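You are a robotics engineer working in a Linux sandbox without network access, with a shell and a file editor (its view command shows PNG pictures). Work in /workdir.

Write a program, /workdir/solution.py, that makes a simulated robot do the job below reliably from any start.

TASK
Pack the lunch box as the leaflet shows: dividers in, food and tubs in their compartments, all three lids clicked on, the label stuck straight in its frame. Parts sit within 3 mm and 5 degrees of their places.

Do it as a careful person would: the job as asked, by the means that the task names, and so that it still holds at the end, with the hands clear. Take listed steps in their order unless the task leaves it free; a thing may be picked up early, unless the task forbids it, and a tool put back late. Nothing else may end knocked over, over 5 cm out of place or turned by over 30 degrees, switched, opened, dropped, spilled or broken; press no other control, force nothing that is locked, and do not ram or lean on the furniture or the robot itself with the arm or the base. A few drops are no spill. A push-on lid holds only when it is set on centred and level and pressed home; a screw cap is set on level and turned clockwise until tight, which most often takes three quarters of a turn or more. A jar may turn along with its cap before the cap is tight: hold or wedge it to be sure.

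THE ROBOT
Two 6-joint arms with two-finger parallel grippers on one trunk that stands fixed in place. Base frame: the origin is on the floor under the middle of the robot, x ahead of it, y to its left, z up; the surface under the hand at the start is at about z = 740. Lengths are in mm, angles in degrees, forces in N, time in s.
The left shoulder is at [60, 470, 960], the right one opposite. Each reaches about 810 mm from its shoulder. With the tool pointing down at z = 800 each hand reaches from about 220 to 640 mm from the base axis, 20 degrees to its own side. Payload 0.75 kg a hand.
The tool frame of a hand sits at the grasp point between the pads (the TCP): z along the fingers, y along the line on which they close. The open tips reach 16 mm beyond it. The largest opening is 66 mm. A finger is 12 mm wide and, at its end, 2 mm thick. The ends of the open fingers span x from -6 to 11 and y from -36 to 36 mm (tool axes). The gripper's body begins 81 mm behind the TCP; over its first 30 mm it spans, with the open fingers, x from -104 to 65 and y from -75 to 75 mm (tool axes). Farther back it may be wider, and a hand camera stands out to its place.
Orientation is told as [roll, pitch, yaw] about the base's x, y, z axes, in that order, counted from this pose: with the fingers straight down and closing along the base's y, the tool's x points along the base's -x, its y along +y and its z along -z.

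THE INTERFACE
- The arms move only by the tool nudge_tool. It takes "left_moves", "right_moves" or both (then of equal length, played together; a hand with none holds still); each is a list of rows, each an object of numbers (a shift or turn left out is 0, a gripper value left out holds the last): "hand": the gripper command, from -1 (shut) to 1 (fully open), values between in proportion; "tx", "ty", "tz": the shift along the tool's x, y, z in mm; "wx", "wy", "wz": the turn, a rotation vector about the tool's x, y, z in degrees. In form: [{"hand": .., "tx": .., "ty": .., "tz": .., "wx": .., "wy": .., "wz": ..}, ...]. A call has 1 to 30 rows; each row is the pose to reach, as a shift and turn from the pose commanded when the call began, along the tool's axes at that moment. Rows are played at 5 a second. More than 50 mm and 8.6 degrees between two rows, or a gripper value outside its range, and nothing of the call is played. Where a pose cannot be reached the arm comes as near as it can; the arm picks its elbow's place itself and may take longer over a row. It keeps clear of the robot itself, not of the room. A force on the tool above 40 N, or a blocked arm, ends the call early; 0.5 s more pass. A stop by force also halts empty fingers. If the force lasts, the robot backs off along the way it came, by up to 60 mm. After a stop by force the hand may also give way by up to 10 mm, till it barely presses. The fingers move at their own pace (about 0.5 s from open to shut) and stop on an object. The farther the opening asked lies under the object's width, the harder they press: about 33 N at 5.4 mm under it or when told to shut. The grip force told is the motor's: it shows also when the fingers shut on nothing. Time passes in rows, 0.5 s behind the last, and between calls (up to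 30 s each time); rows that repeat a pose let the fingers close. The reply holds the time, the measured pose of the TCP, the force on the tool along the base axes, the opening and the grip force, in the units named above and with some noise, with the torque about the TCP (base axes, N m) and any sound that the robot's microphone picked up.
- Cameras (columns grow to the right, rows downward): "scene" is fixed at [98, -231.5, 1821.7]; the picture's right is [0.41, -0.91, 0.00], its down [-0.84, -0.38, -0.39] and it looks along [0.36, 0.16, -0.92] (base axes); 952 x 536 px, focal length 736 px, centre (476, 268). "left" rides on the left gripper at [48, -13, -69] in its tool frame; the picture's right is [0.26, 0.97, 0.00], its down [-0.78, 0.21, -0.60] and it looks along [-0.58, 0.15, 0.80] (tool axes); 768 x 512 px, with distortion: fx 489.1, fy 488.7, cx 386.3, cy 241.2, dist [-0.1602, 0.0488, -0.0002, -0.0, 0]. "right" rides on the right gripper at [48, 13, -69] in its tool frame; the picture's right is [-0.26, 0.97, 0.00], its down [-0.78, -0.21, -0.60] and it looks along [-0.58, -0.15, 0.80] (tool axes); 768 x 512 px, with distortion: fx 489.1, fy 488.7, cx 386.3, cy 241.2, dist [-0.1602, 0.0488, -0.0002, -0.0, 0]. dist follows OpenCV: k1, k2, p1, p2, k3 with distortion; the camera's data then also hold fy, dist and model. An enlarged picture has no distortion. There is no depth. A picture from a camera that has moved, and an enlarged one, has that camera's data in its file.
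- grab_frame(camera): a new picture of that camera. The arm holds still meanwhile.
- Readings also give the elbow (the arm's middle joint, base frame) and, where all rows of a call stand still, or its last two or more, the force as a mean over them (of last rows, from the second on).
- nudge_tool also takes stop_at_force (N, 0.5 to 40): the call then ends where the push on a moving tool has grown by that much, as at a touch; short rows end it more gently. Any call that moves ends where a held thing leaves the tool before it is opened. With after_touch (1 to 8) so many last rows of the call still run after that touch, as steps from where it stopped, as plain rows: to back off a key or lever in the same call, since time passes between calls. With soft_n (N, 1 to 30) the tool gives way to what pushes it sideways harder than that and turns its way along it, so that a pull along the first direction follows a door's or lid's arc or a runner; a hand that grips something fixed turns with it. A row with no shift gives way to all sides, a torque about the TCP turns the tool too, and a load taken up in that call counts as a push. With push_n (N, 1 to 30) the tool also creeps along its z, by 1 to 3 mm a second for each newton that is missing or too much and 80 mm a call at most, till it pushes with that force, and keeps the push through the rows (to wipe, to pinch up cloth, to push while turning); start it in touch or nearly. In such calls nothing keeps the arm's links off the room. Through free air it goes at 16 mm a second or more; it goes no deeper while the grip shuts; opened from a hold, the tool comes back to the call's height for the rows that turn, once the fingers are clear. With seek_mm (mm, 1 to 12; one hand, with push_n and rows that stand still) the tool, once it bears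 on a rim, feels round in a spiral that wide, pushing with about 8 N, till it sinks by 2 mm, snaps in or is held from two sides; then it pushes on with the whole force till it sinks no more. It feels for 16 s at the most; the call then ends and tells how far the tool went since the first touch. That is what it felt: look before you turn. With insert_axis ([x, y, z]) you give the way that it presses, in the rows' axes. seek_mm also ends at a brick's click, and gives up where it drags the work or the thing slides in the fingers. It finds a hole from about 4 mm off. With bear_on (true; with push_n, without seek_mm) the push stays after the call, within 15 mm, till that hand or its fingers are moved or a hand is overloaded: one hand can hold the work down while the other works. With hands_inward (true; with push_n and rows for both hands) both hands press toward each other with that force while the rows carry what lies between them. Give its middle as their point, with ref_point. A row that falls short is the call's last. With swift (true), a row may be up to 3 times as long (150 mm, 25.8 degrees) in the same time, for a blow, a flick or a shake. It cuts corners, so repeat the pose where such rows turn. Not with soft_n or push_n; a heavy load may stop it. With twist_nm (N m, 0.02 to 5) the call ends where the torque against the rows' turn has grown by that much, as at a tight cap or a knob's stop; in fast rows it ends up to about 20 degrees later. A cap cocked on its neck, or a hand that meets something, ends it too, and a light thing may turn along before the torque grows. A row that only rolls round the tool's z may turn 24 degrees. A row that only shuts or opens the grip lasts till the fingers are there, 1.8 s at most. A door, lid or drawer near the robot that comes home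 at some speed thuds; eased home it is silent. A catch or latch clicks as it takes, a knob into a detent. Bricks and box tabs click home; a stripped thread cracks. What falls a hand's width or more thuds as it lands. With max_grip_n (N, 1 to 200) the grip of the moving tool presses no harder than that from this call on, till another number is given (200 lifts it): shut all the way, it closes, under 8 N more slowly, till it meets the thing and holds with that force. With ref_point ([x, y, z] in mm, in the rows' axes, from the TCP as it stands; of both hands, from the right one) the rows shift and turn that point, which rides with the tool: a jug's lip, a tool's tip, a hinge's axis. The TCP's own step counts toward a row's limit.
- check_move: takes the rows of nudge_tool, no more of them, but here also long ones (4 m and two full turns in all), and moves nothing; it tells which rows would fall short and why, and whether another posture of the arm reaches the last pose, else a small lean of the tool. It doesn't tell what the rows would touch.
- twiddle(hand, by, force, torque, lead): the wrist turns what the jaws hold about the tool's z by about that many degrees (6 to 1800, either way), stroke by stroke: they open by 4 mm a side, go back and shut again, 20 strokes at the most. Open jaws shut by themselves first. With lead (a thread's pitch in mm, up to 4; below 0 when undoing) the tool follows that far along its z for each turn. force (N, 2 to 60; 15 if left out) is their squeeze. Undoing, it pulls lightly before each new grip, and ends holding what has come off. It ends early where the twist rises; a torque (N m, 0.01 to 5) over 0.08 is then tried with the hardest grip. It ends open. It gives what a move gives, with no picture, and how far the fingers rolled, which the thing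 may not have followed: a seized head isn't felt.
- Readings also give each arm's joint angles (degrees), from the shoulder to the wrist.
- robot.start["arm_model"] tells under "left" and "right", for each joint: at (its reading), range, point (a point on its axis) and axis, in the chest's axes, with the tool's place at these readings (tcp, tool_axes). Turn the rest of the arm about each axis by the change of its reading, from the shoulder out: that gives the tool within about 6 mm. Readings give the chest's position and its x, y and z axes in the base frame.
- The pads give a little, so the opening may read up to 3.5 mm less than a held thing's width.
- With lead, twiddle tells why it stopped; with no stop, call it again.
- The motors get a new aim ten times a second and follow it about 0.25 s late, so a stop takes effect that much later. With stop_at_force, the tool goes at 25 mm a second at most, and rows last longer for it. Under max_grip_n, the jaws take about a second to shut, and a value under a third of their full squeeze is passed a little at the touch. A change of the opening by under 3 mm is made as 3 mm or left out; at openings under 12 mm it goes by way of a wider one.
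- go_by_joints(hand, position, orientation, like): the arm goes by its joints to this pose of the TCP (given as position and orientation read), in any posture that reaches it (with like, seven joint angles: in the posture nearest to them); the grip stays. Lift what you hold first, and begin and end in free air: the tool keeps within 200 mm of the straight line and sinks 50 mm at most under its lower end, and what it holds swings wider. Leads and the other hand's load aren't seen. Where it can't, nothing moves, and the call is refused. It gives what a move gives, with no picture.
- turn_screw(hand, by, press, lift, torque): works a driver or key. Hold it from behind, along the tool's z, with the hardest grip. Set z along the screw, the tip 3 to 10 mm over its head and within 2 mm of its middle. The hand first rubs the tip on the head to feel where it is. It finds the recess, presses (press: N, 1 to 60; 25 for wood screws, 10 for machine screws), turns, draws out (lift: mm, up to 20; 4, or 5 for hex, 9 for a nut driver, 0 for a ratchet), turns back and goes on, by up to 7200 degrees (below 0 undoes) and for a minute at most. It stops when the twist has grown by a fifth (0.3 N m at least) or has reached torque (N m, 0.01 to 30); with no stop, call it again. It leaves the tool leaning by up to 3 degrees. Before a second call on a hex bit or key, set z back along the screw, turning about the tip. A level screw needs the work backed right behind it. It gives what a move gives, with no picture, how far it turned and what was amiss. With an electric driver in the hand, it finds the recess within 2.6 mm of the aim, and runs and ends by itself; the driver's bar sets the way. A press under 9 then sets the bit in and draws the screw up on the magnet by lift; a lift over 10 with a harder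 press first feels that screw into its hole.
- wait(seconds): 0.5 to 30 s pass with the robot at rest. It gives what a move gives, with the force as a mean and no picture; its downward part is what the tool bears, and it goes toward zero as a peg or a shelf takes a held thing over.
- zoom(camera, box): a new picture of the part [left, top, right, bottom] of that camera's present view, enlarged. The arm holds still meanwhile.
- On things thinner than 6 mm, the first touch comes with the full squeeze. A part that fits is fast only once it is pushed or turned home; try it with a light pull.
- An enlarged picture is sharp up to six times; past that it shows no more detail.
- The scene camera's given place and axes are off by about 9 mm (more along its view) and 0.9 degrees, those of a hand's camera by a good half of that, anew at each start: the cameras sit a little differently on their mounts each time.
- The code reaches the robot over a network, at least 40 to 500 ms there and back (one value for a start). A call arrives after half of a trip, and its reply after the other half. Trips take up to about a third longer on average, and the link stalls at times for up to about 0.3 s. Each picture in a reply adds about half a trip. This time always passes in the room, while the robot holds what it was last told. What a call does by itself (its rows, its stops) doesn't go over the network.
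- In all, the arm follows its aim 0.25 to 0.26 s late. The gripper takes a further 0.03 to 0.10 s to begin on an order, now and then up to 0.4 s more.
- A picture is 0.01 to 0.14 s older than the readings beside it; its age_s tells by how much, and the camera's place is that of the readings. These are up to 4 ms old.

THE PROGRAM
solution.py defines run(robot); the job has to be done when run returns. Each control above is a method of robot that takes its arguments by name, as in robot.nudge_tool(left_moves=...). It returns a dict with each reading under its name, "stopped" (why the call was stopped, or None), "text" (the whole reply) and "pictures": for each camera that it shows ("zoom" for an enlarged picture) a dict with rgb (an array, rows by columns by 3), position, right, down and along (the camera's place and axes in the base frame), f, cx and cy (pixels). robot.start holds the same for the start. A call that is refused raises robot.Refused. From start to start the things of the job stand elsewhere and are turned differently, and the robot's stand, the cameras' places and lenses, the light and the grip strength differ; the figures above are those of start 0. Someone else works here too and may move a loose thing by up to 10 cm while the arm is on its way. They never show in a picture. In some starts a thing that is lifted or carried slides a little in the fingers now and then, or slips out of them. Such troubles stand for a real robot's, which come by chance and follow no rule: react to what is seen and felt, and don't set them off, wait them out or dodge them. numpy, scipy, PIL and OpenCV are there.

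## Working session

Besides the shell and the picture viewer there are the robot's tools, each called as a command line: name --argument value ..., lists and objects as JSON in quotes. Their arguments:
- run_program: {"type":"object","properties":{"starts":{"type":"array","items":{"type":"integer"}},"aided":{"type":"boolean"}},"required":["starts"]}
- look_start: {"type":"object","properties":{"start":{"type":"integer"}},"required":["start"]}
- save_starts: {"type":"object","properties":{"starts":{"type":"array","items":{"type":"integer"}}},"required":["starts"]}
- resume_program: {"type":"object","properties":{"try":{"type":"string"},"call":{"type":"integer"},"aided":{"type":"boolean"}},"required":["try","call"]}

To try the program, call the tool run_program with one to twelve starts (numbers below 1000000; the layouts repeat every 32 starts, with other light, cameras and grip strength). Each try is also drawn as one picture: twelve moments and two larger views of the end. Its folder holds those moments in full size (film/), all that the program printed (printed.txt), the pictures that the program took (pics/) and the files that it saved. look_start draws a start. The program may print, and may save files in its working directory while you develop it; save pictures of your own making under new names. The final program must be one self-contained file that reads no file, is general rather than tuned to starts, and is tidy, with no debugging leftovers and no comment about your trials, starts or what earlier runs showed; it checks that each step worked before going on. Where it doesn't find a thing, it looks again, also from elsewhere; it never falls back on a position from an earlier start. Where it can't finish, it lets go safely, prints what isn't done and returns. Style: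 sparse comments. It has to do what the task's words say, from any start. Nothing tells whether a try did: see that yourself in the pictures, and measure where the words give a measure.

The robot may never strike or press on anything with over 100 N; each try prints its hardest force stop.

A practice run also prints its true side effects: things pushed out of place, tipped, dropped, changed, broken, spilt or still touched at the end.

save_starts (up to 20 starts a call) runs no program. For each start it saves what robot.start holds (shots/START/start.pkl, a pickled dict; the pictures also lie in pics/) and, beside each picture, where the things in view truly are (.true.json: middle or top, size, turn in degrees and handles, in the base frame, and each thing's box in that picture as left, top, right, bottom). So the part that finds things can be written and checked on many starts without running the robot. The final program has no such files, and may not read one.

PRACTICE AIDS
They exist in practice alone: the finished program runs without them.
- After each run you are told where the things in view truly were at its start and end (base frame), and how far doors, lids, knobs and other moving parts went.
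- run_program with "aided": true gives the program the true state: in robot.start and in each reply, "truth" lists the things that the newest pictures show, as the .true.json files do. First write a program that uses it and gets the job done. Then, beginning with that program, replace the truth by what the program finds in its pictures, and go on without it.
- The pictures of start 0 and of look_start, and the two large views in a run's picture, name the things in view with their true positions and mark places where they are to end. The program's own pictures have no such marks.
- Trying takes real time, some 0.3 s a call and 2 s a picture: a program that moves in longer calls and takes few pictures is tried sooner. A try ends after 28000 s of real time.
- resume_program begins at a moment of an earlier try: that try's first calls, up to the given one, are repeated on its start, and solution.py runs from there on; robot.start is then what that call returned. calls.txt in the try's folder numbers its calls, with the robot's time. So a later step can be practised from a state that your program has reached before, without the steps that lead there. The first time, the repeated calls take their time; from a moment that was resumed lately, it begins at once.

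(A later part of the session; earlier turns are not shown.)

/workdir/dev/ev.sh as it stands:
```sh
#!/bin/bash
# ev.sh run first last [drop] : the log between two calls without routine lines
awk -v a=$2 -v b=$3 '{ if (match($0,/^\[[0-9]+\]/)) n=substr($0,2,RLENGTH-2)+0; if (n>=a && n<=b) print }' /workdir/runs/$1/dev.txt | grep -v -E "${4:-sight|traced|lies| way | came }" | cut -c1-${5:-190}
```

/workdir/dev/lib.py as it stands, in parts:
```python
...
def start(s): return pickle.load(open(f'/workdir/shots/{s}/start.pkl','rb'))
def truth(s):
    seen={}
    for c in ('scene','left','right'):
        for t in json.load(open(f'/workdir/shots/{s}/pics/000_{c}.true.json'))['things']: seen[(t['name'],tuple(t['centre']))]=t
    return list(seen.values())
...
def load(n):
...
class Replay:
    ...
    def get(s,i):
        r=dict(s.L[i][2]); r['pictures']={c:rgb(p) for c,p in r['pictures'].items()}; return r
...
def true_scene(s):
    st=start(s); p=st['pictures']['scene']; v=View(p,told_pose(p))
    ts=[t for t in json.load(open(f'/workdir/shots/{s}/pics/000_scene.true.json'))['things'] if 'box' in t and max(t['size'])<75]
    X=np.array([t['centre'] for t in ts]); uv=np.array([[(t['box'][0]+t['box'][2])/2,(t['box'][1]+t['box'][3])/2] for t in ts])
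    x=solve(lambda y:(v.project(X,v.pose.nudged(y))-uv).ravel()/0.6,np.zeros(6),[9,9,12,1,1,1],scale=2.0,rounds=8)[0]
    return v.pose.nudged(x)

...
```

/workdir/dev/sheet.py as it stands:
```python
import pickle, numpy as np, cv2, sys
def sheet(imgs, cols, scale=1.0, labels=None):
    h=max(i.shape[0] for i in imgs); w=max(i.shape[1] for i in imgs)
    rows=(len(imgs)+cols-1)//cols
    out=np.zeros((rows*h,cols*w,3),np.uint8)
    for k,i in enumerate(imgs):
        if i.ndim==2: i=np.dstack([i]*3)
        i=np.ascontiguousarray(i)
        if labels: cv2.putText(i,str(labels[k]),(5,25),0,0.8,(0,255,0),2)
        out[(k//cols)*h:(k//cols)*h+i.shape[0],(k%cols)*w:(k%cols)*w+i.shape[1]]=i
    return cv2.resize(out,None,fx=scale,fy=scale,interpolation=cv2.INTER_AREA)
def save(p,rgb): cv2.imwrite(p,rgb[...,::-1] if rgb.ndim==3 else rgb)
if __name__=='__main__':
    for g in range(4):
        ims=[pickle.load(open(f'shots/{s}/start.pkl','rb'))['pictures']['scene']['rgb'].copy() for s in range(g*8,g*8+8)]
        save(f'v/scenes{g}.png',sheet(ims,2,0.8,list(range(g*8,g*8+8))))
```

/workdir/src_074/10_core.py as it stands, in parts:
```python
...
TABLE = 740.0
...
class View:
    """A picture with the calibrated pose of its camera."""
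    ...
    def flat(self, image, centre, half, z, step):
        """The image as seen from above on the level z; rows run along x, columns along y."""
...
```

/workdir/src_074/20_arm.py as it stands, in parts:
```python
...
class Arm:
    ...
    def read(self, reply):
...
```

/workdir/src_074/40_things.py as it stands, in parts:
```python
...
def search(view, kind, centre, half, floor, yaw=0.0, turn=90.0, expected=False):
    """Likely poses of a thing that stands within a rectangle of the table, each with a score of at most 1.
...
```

View /workdir/runs/075_start161/film.png

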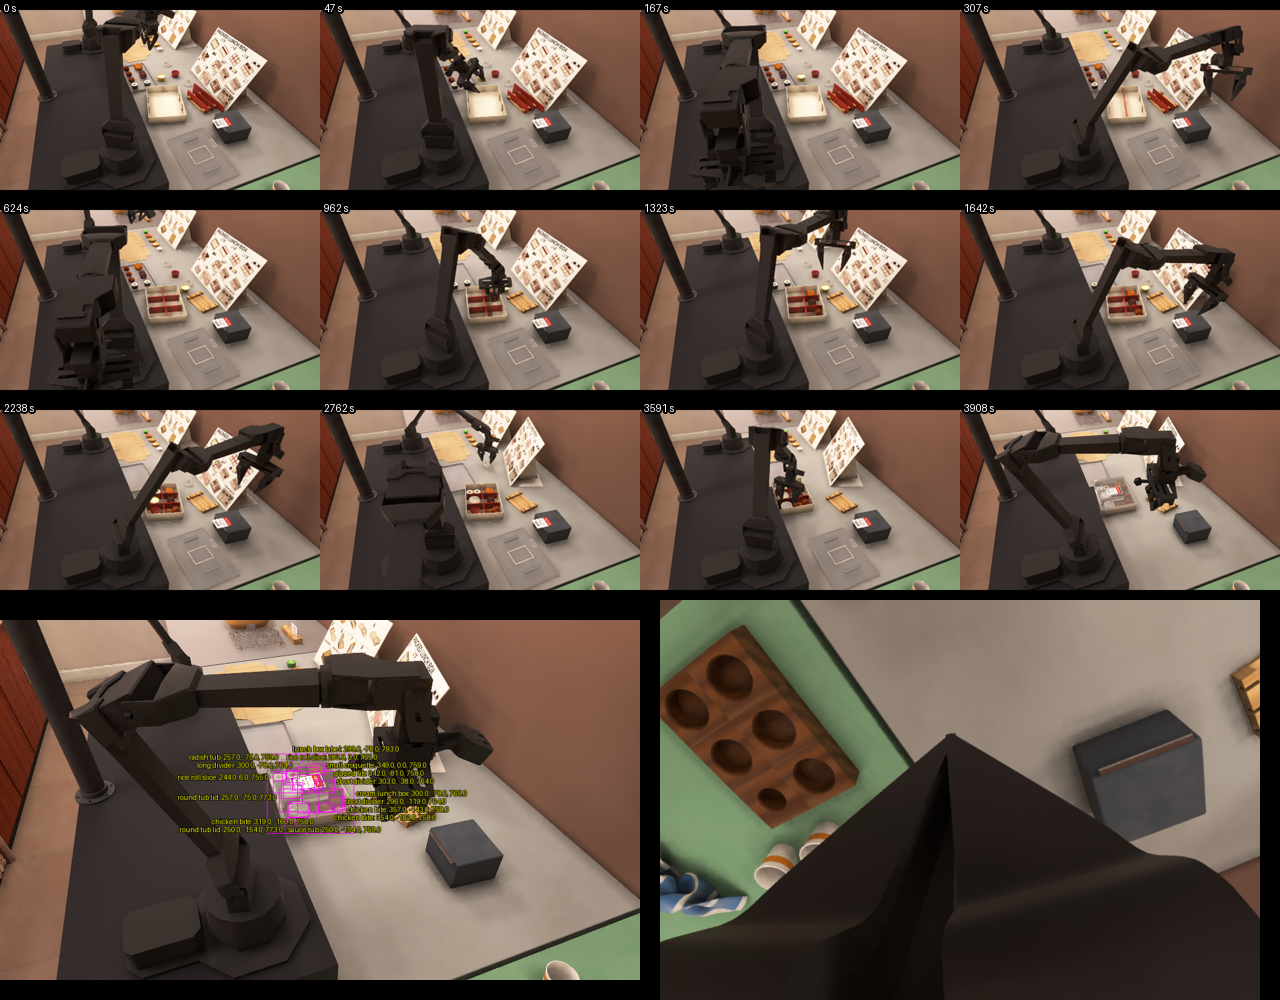

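```bash
cd /workdir && cat dev/see.py; grep -n 'scene' runs/075_start161/calls.txt | awk -F'[ :]+' '$2>860 && $2<1130' | cut -c1-90 | head -40; dev/ev.sh 075_start161 905 965 'lies|traced [cr]' 200 | head -50
python3 - <<'EOF'
import glob,re,numpy as np
out=[]
for f in sorted(glob.glob('/workdir/runs/07[2-5]*/dev.txt')):
    z=[(float(m[2].split()[2]),int(m[1])) for l in open(f) for m in [re.search(r'\[(\d+)\]       way \[([^\]]*)\]',l)] if m and abs(float(m[2].split()[0]))<60 and abs(float(m[2].split()[1]))<60]
    if z: z.sort(); out.append('%s %d %s'%(f.split('/')[3][:3]+'_'+f.split('/')[3][9:],len(z),[round(a) for a,_ in z[:3]]))
print('; '.join(out))
EOF
```

```text
exec(open('/workdir/dev/lib.py').read())
# see.py run scale cols call...
V=views(sys.argv[1]); calls=[int(a) for a in sys.argv[4:]] or list(V)
print(list(V))
save('v/a.png',sheet([overlay(V[k]) for k in calls],int(sys.argv[3]),float(sys.argv[2]),calls))
[905]       way [-0.98 -2.11 -6.06 -0.49  1.42 -0.4 ]
[906]       came [ 2.02 -1.67 -5.08 -1.07  0.29 -0.3 ]
[909]    above [ 0.45  0.13  0.09  0.    0.05 -0.08]
[909]       traced sauce tub [ 260.81 -203.91  744.  ] -0.0 fit 1.00 vis 1.00 like 0.85 [([265.0, -204.0, 759.0], -104.0, 0)]
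== checkpoint 909 t 2231.2
[911]       way [  1.57  -3.79 -11.78  -0.64   1.54  -0.36]
[912]       came [  0.63  -0.65 -19.42  -1.61   1.12   0.24]
[915]       traced [-1.5 -3.   3. ] 0.63 of 1.00
[917] tub lid right boxed cost 12.3 lean 20 [ 282.64 -126.56  769.5 ] [ 41.88  63.84  44.     7.2   52.02 -20.03] [ 49.11  24.09 116.91  32.17  30.24 -80.68]
[919]       way [ -4.02 -10.87 -21.98  -1.53   1.62  -0.5 ]
[920]       came [ -2.6   -4.18 -12.    -1.15   0.57   0.3 ]
[921]       traced [-12.     6.75  -3.  ] 0.20 of 0.86
[921]    mishap the tub lid isn't where it was
[925]       sight box [ 324.65 -138.15  740.  ] -105.5 score 1 fit 0.96 vis 1.00 [([329.0, -139.0, 765.0], -105.0, 0)]
[927]       way [-0.53 -1.62 -5.36 -0.69  0.78 -0.05]
[928]       came [-0.97 -1.6  -4.5  -0.89 -0.   -0.19]
[931]    above [ 0.13  0.27  0.23 -0.04 -0.03 -0.07]
[931]       traced sauce tub [ 260.76 -203.89  744.  ] -0.0 fit 1.00 vis 1.00 like 0.89 [([265.0, -204.0, 759.0], -104.0, 0)]
== checkpoint 931 t 2313.3
[933]       way [  1.06  -2.29 -10.65  -0.74   1.32  -0.23]
[934]       came [-0.18 -0.95 -7.18 -1.1   0.43  0.18]
[939]       way [ -2.39  -2.04 -11.46  -0.63   1.46  -0.14]
[940]       came [ 1.61 -0.85 -7.79 -1.07  0.3   0.  ]
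[943]       traced [ 0.75  3.   -3.  ] 0.70 of 1.00
[945]       way [ -0.41  -3.21 -10.23  -0.65   1.21  -0.19]
[946]       came [ 1.   -2.2  -7.79 -0.99  0.43 -0.17]
[949]       traced [-0.75 -1.5   3.  ] 0.63 of 1.00
[949] tub lid right boxed cost 10.9 lean 20 [ 282.64 -126.55  769.5 ] [ 42.77  60.88  50.04  12.83  51.42 -37.12] [ 49.11  24.09 116.91  32.17  30.24 -80.68]
[951]       way [ -3.34  -5.8  -12.32  -0.69   1.21   0.04]
[952]       came [ 0.69 -2.22 -6.83 -0.93  0.13 -0.48]
[953]       traced [ 3.    2.25 -1.  ] 0.79 of 1.00
[953]    spot [3.   2.25 0.  ]
[958]       lower [-0.83  0.73  0.42 -0.07 -0.13 -0.08] [-9.7 -9.6  4.8]
[960]    grip [-1.14  0.64  0.53 -0.01  0.05 -0.01] width 55.4 force 10.0
[961]       way [ 1.61 -1.15  0.5   0.01 -0.46 -0.39]
[962]       came [ 0.94 -0.83  0.71  0.46 -0.44  0.27]
[963]       sight box [ 324.55 -138.25  740.  ] -105.5 score 1 fit 0.98 vis 0.58 [([329.0, -139.0, 765.0], -105.0, 0)]
[964]    trim [ 0.08 -0.4   0.04 -0.05  0.03 -0.  ] 48 66
[964]    in hand [ 0.07 -0.5  -0.34 -0.    0.    0.  ] fit 0.73 vis 0.82 [ 283.96 -128.24  804.53] 29.8 0.4 [([287.0, -127.0, 759.0], 165.0, 0)]
072_102 9 [-9, -9, -8]; 072_115 7 [-30, -6, -5]; 072_134 93 [-15, -14, -13]; 072_200 99 [-19, -15, -14]; 072_203 88 [-25, -24, -24]; 072_212 90 [-13, -12, -11]; 072_230 86 [-14, -14, -10]; 072_235 88 [-15, -14, -13]; 072_258 4 [-19, -5, 0]; 072_284 84 [-14, -11, -11]; 072_296 88 [-21, -21, -20]; 073_102 95 [-14, -14, -14]; 073_115 110 [-21, -13, -10]; 073_150 41 [-14, -9, -7]; 073_151 41 [-10, -9, -8]; 073_152 39 [-11, -10, -9]; 073_153 49 [-11, -10, -10]; 073_154 50 [-22, -13, -9]; 073_155 45 [-16, -11, -11]; 073_156 44 [-9, -9, -8]; 073_157 44 [-12, -11, -10]; 073_258 49 [-18, -11, -11]; 073_262 86 [-16, -12, -12]; 074_115 51 [-15, -8, -8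]; 075_158 47 [-9, -9, -8]; 075_159 39 [-11, -9, -9]; 075_160 49 [-12, -12, -10]; 075_161 132 [-27, -25, -25]; 075_162 48 [-11, -10, -9]; 075_163 42 [-12, -9, -9]; 075_164 47 [-18, -11, -10]; 075_165 45 [-15, -10, -9]; 075_166 45 [-14, -10, -10]; 075_167 45 [-13, -10, -8]; 075_168 49 [-11, -9, -9]; 075_169 48 [-13, -11, -10]
```

```bash
cd /workdir && ls runs/075_start161/film; python3 - <<'EOF'
import cv2,glob,numpy as np
fs=sorted(glob.glob('/workdir/runs/075_start161/film/*.png'))
ims=[cv2.imread(fs[k])[0:330,380:900] for k in (0,8,9,11)]
cv2.imwrite('/workdir/v/a.png',np.vstack([np.hstack(ims[:2]),np.hstack(ims[2:])]))
EOF
sed -n 905,930p runs/075_start161/calls.txt | cut -c1-120; cat runs/075_start161/printed.txt | tail -3
```

```text
00_0s.png
01_47s.png
02_167s.png
03_307s.png
04_624s.png
05_962s.png
06_1323s.png
07_1642s.png
08_2238s.png
09_2762s.png
10_3591s.png
11_3908s.png
905 2218.7 s nudge_tool
906 2220.9 s nudge_tool
907 2221.1 s grab_frame
908 2227.9 s nudge_tool
909 2231.2 s nudge_tool
910 2238.3 s nudge_tool
911 2240.5 s nudge_tool
912 2242.8 s nudge_tool
913 2242.9 s grab_frame
914 2249.8 s nudge_tool
915 2252.4 s nudge_tool
916 2256.0 s nudge_tool
917 2256.2 s zoom
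918 2270.0 s nudge_tool
919 2274.6 s nudge_tool
920 2277.9 s nudge_tool
921 2278.0 s grab_frame
922 2280.1 s nudge_tool
923 2286.8 s nudge_tool
924 2290.9 s nudge_tool
925 2291.1 s zoom
926 2298.3 s nudge_tool
927 2300.3 s nudge_tool
928 2302.6 s nudge_tool
929 2302.7 s grab_frame
930 2309.7 s nudge_tool
```

View /workdir/v/a.png

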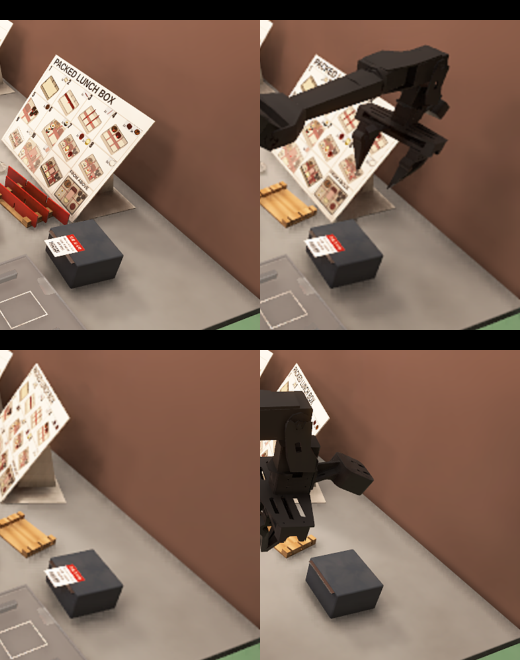

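```bash
cd /workdir && cat dev/lib.py | head -70; python3 dev/see.py 075_start161 0.5 3 913 917 921 925 940 943 | cut -c1-10
```

```text
import sys, glob, pickle, os, json
sys.path.insert(0,'/workdir/dev')
exec(''.join(open(f).read() for f in sorted(glob.glob('/workdir/src/*.py'))), globals())
from sheet import sheet, save
np.set_printoptions(precision=2, suppress=True, linewidth=200)
def start(s): return pickle.load(open(f'/workdir/shots/{s}/start.pkl','rb'))
def truth(s):
    seen={}
    for c in ('scene','left','right'):
        for t in json.load(open(f'/workdir/shots/{s}/pics/000_{c}.true.json'))['things']: seen[(t['name'],tuple(t['centre']))]=t
    return list(seen.values())
def rundir(n):
    return sorted(glob.glob(f'/workdir/runs/{int(n):03d}_*'))[0] if str(n).isdigit() else sorted(glob.glob(f'/workdir/runs/{n}*'))[0]
def load(n):
    d=rundir(n); f=open(d+'/log.pkl','rb'); L=[]
    while True:
        try: L.append(pickle.load(f))
        except EOFError: break
    files=sorted(glob.glob(d+'/pics/*.png'),key=lambda s:int(os.path.basename(s).split('_')[0])); by={}
    for x in files: by.setdefault(x.split('_')[-1][:-4],[]).append(x)
    for name,kw,r in L:
        for c,p in r['pictures'].items(): p['file']=by[c].pop(0)
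    return L
def rgb(p):
    p=dict(p); p['rgb']=cv2.imread(p['file'])[...,::-1].copy(); return p
class Done(BaseException): pass
class Replay:
    class Refused(Exception): pass
    def __init__(s,n):
        s.L=load(n); s.n=0; s.start=s.get(0)
    def get(s,i):
        r=dict(s.L[i][2]); r['pictures']={c:rgb(p) for c,p in r['pictures'].items()}; return r
    def __getattr__(s,name):
        def call(**kw):
            s.n+=1
            if s.n>=len(s.L) or s.L[s.n][0]!=name: raise Done(f'diverged at {s.n} {name}')
            return s.get(s.n)
        return call
class Still:
    def __init__(s,st): s.start=st
def draw(view,P,col=(0,255,0),im=None,r=1):
    im=np.clip(view.rgb,0,255).astype(np.uint8) if im is None else im
    for u in view.project(np.reshape(P,(-1,3))):
        if np.abs(u).max()<5000: cv2.circle(im,tuple(np.round(u*16).astype(int).tolist()),int(16*r),col,-1,cv2.LINE_AA,4)
    return im

def true_scene(s):
    st=start(s); p=st['pictures']['scene']; v=View(p,told_pose(p))
    ts=[t for t in json.load(open(f'/workdir/shots/{s}/pics/000_scene.true.json'))['things'] if 'box' in t and max(t['size'])<75]
    X=np.array([t['centre'] for t in ts]); uv=np.array([[(t['box'][0]+t['box'][2])/2,(t['box'][1]+t['box'][3])/2] for t in ts])
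    x=solve(lambda y:(v.project(X,v.pose.nudged(y))-uv).ravel()/0.6,np.zeros(6),[9,9,12,1,1,1],scale=2.0,rounds=8)[0]
    return v.pose.nudged(x)

def dbg(*a): print(*a)
def checkpoint(s): pass
def truth_of(*a): return ''
def pic(n,call):
    f=glob.glob(rundir(n)+'/pics/%03d_*.png'%call)[0]; p=json.load(open(f[:-3]+'json')) if os.path.exists(f[:-3]+'json') else {}
    return f
def views(n):
    L=load(n); f=open(rundir(n)+'/views.pkl','rb'); out={}; src=open(rundir(n)+'/solution.py').read()
    first=int(src.split('\n_CALL=')[1].split()[0]) if '\n_CALL=' in src else 0
    class Lazy(dict):
        def __getitem__(s,k):
            c,p,R,h,w=dict.__getitem__(s,k); r=L[c-first][2]; v=View(rgb(list(r['pictures'].values())[0]),Pose(p,R),w)
            v.hidden=np.unpackbits(h)[:v.hidden.size].reshape(v.hidden.shape).astype(bool); v.truth=r.get('truth'); v.name=list(r['pictures'])[0]+str(L[c-first][1].get('camera')); return v
    out=Lazy()
    while True:
        try: e=pickle.load(f); out[e[0]]=e
        except EOFError: return out
[4, 5, 59,Traceback (most recent call last):
  File "/workdir/dev/see.py", line 5, in <module>
    save('v/a.png',sheet([overlay(V[k]) for k in calls],int(sys.argv[3]),float(sys.argv[2]),calls))
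                                  ~^^^
  File "<string>", line 65, in __getitem__
KeyError: 940
```

```bash
cd /workdir && python3 dev/see.py 075_start161 0.5 3 903 907 913 917 925 935 2>&1 | tr ',' '\n' | awk '$1>895 && $1<960' | tr '\n' ' '; python3 - <<'EOF'
exec(open('/workdir/dev/lib.py').read())
L=load('075_start161')
for i in range(908,925):
    n,kw,r=L[i]; print(i,n,len(kw.get('right_moves',[])),np.round(r.get('right_position',0)),np.round(r.get('right_joint angles',0)),np.round(r.get('right_ft_force',0)))
EOF
```

```text
 903  907  913  917  921  925  929  935  941  947  953 908 nudge_tool 30 [ 183. -706. 1064.] [-61. -14.   0. 104.  -2.  96. -13.] [ 3. -5.  3.]
909 nudge_tool 13 [   2. -691. 1060.] [-105.  -24.    0.  114.    1.   92.   -1.] [-0. -4.  2.]
910 nudge_tool 30 [ 547. -444. 1014.] [  3.  34.   0.  49.  -0. 105. -11.] [-12.   0.  -5.]
911 nudge_tool 8 [ 536. -254.  975.] [ 25.  46.   0.  35.  -1. 108. -13.] [-13.  -7.  -3.]
912 nudge_tool 8 [ 463. -106.  933.] [ 43.  56.   0.  25.  -2. 109. -15.] [11. 10.  0.]
913 grab_frame 0 0 0 0
914 nudge_tool 30 [ 238. -771. 1074.] [-60.   1.   0.  86.   2.  97.  -6.] [ 3. -6.  4.]
915 nudge_tool 10 [  -1. -691. 1056.] [-106.  -23.    0.  114.    1.   92.   -2.] [-1. -4.  3.]
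916 nudge_tool 11 [ -53. -883.  968.] [-106.   17.    0.   86.    1.   80.   -1.] [ 2.  8. -1.]
917 zoom 0 0 0 0
918 nudge_tool 30 [ 566. -678.  881.] [-24.  37.   0.  69.   4.  65. -12.] [-8.  5.  0.]
919 nudge_tool 20 [ 590. -177.  815.] [ 27.  50.   0.  60.   6.  55. -19.] [-9. -5.  2.]
920 nudge_tool 13 [517. -45. 770.] [ 41.  57.   0.  56.   7.  48. -22.] [ 0. -1.  3.]
921 grab_frame 0 0 0 0
922 nudge_tool 5 [511. -54. 788.] [ 41.  53.   0.  60.   7.  49. -22.] [ 7.  8. -3.]
923 nudge_tool 30 [ 385. -738. 1010.] [-42.   8.   0.  90.   4.  76. -10.] [ 6. -5.  2.]
924 nudge_tool 17 [  -0. -689. 1055.] [-106.  -24.    0.  114.    1.   92.   -1.] [-1. -5.  2.]
```

```bash
cd /workdir && python3 dev/see.py 075_start161 0.55 3 903 913 917 921 925 935 >/dev/null; grep -n "leaflet" src/*.py | cut -c1-170
```

```text
src/60_cell.py:24:        self.fixtures, self.leaflet = [], []
src/60_cell.py:303:            if reach_cost(arm, tool, 0) and clearance([tool], points, self.solids() + self.leaflet)[0] > 25:
src/60_cell.py:359:        """Places the tray, the rack, the leaflet and the dispenser by the things that they hold."""
src/60_cell.py:368:        self.leaflet = [Solid(Pose([back, middle[1], TABLE], ry(15)) * Pose([50, 0, 0]), 50, 270, 320)]
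src/70_job.py:334:                second = best_plan(self.arms, kind, spot, goal, solids, self.leaflet, dislike=thing.dislike)
src/70_job.py:336:                first = rest < best[0] and best_plan(self.arms, kind, thing.pose, spot, solids, self.leaflet)
src/70_job.py:346:        plan = not aside and best_plan(self.arms, kind, thing.pose, goal, solids, self.leaflet,
src/70_job.py:370:            plan = not thing.box and rolling_plan(self.arms, kind, thing.pose, thing.foot, self.solids(thing), self.leaflet)
src/80_lids.py:340:def leaflet():
src/80_lids.py:351:    job = Job(robot, leaflet())
```

View /workdir/v/a.png

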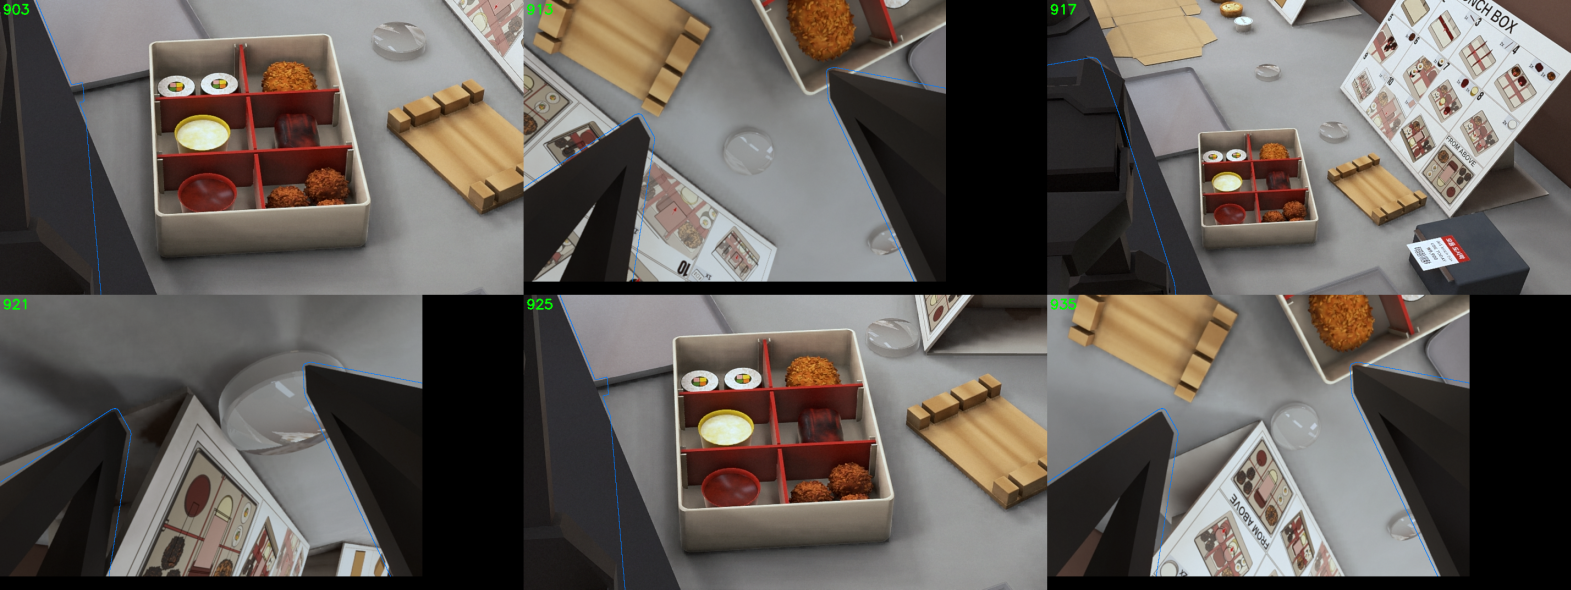

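```bash
cd /workdir && cat > dev/moved.py <<'EOF'
import cv2,glob,sys,numpy as np
ds=[d for r in sys.argv[1:] for d in sorted(glob.glob('/workdir/runs/%03d_*'%int(r)))]
T=[]
for d in ds:
    fs=sorted(glob.glob(d+'/film/*.png')); a,b=(cv2.resize(cv2.imread(f),(400,225),interpolation=cv2.INTER_AREA).astype(np.float32) for f in (fs[0],fs[-1]))
    dark=cv2.dilate(np.uint8((a.max(2)<70)|(b.max(2)<70)),np.ones((3,3)))>0
    diff=(np.abs(a-b).max(2)>45)&~dark
    im=(0.75*b).astype(np.uint8); im[diff]=(255,0,255)
    cv2.putText(im,d.split('/')[-1].replace('start',''),(2,14),0,0.5,(0,255,0),1); T.append(im)
while len(T)%4: T.append(T[0]*0)
cv2.imwrite('/workdir/v/a.png',np.vstack([np.hstack(T[k:k+4]) for k in range(0,len(T),4)]))
EOF
python3 dev/moved.py 73 75
```

```text
(no output)
```

View /workdir/v/a.png

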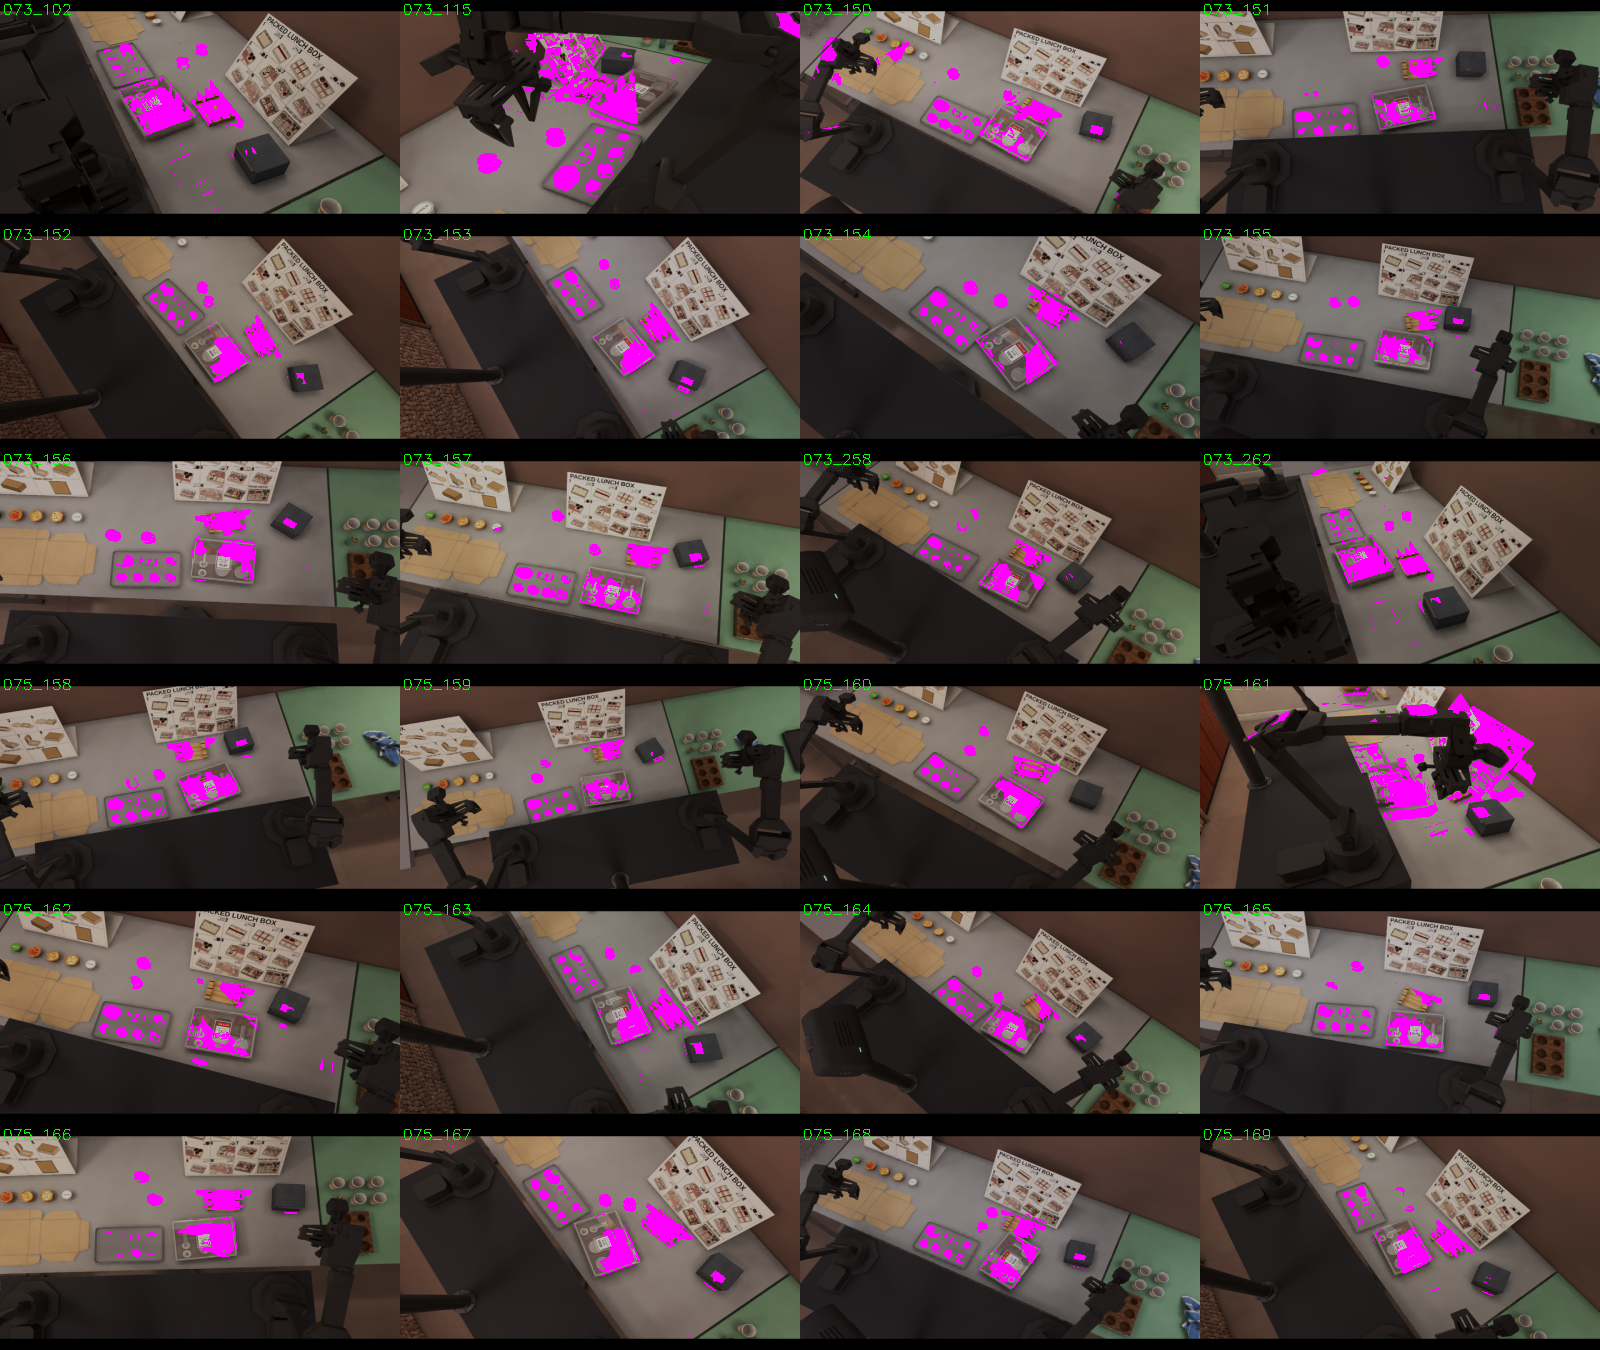

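```bash
cd /workdir && python3 - <<'EOF'
import cv2,glob,numpy as np
R=[]
for n,(x,y) in (('073_start115',(250,0)),('073_start150',(0,0)),('073_start157',(0,0))):
    fs=sorted(glob.glob('/workdir/runs/%s/film/*.png'%n))
    R.append(np.hstack([cv2.imread(fs[k])[y:y+260,x:x+400] for k in (0,4,8,11)]))
cv2.imwrite('/workdir/v/b.png',np.vstack(R))
EOF
python3 dev/moved.py 72 74
```

```text
Traceback (most recent call last):
  File "<stdin>", line 6, in <module>
ValueError: all the input array dimensions except for the concatenation axis must match exactly, but along dimension 1, the array at index 0 has size 1560 and the array at index 1 has size 1600
```

View /workdir/v/b.png

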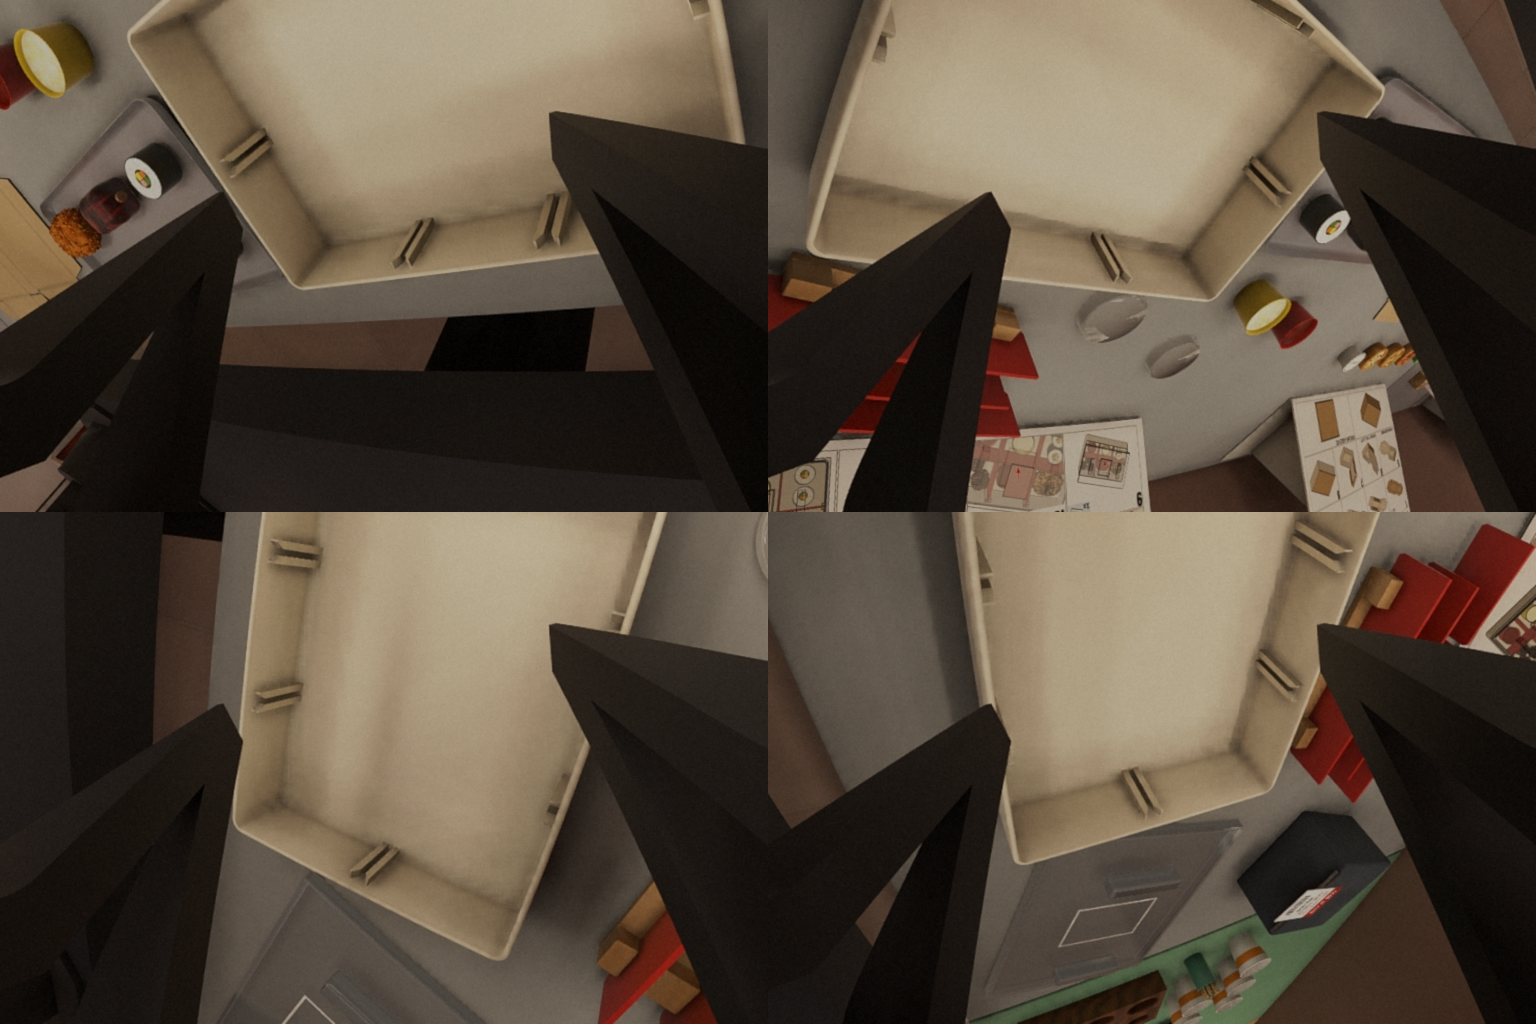

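View /workdir/v/a.png

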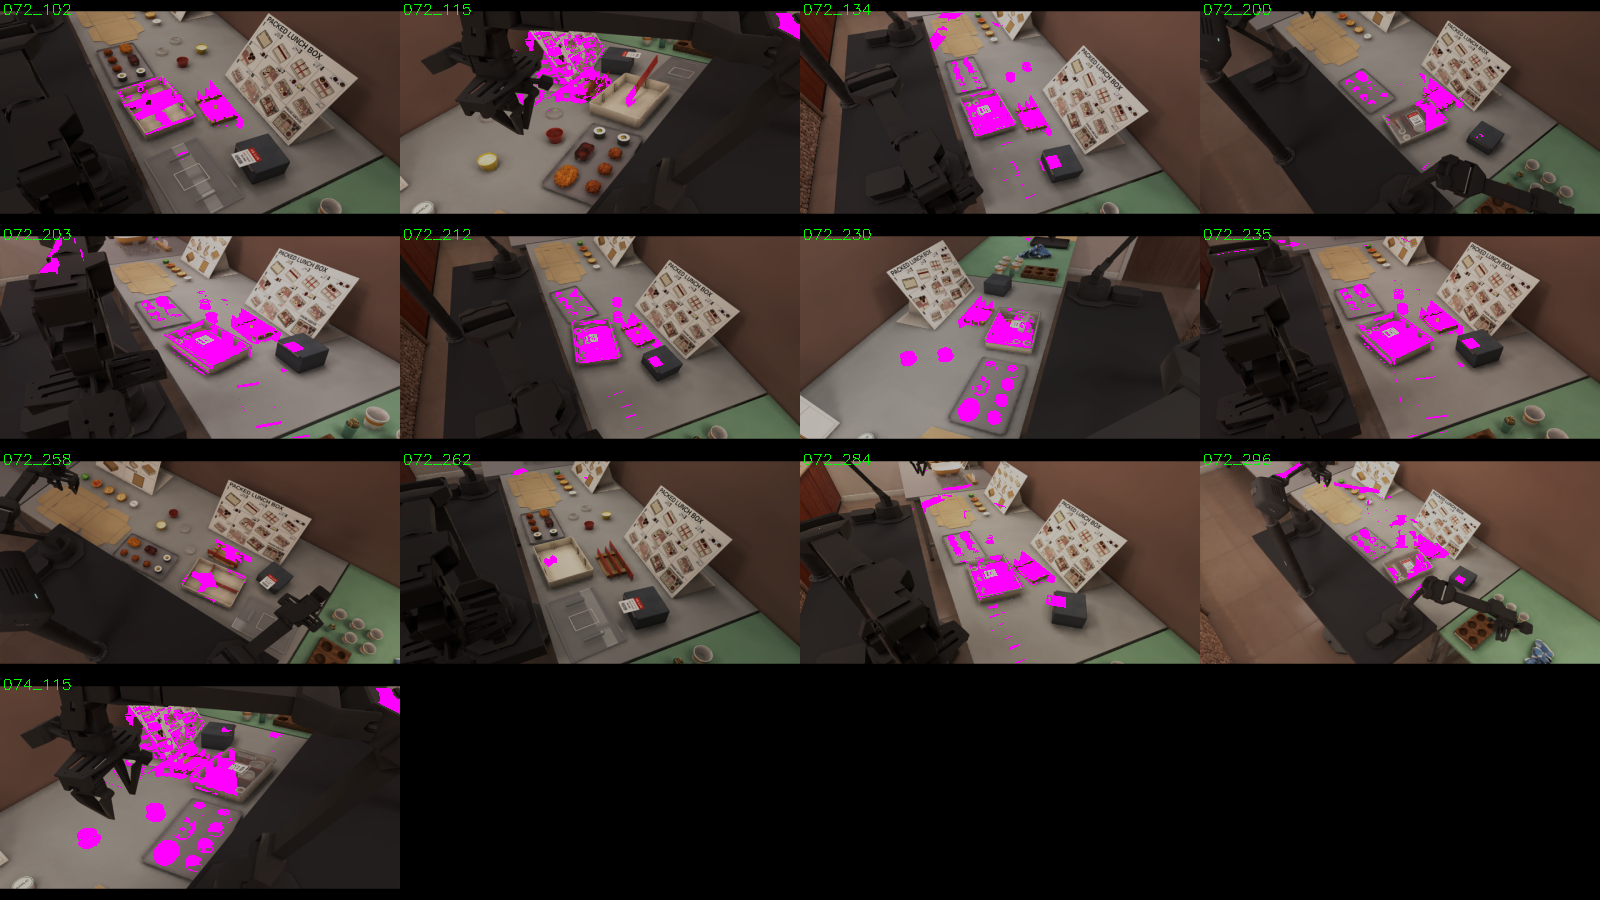

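```bash
cd /workdir && python3 - <<'EOF'
import cv2,glob,numpy as np
R=[]
for n,(x,y) in (('073_start115',(100,0)),('073_start150',(0,0)),('073_start157',(0,0))):
    fs=sorted(glob.glob('/workdir/runs/%s/film/*.png'%n))
    R.append(np.hstack([cv2.imread(fs[k])[y:y+220,x:x+380] for k in (0,2,6,11)]))
cv2.imwrite('/workdir/v/b.png',np.vstack(R)); print('ok')
EOF
```

```text
ok
```

View /workdir/v/b.png

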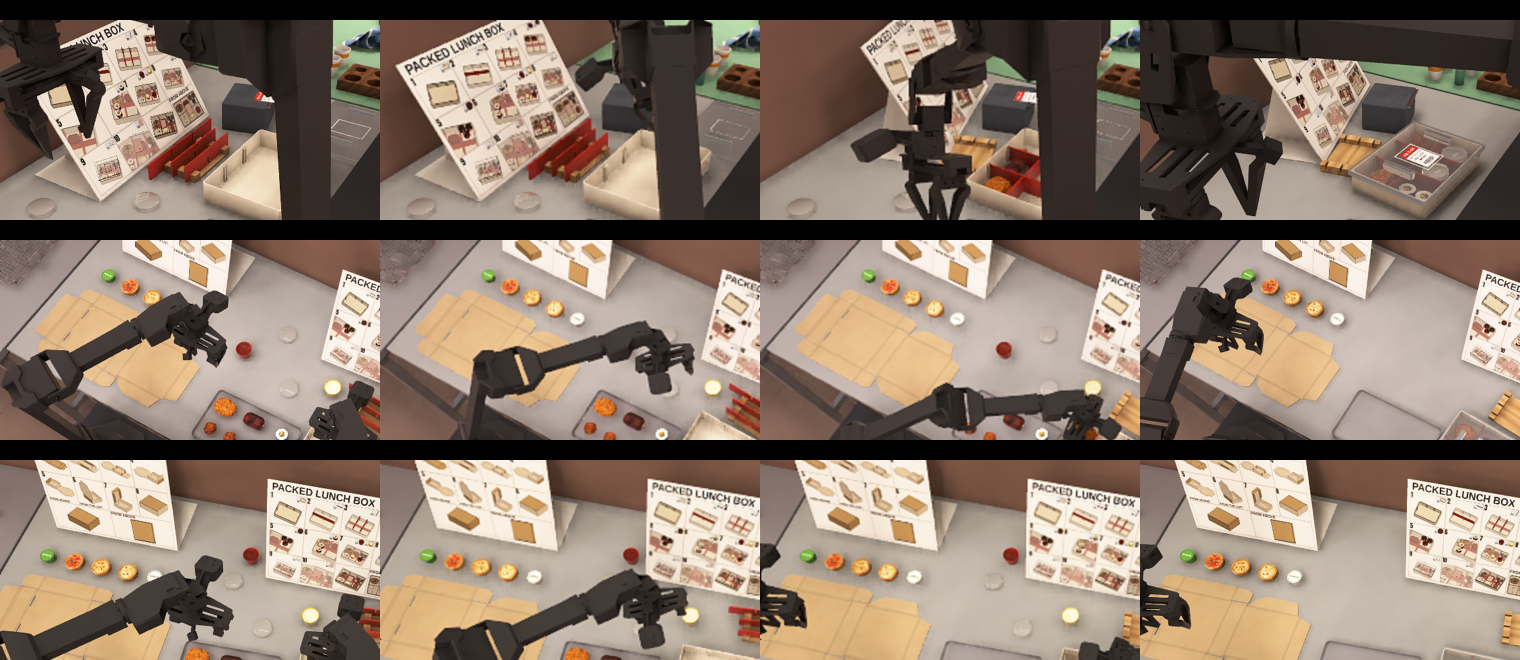

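```bash
cd /workdir && cat > dev/leaf.py <<'EOF'
exec(open('/workdir/dev/lib.py').read())
T=[]
for s in range(200,232):
    st=start(s); p=st['pictures']['scene']; v=View(p,true_scene(s))
    d=[t['centre'] for t in truth(s) if 'divider' in t['name']]
    if not d: continue
    back=max(c[0] for c in d)+60; my=np.mean([c[1] for c in d])
    top,seen,grid=v.flat(v.rgb,(back+10,my+230),(130,560),TABLE,3.0)
    im=np.clip(top*200/np.percentile(top,97),0,255).astype(np.uint8)
    im[(np.abs(grid[...,0]-back)<1.6)&(np.abs(grid[...,1]-my)<270)]=(0,255,0)
    im=np.ascontiguousarray(im[::-1,::-1]); cv2.putText(im,'%d %d %d'%(s,back,my),(2,12),0,0.45,(0,255,255),1); T.append(im[...,::-1])
while len(T)%4: T.append(T[0]*0)
cv2.imwrite('/workdir/v/a.png',np.vstack([np.hstack(T[k:k+4]) for k in range(0,len(T),4)])); print(len(T))
EOF
python3 dev/leaf.py
```

```text
32
```

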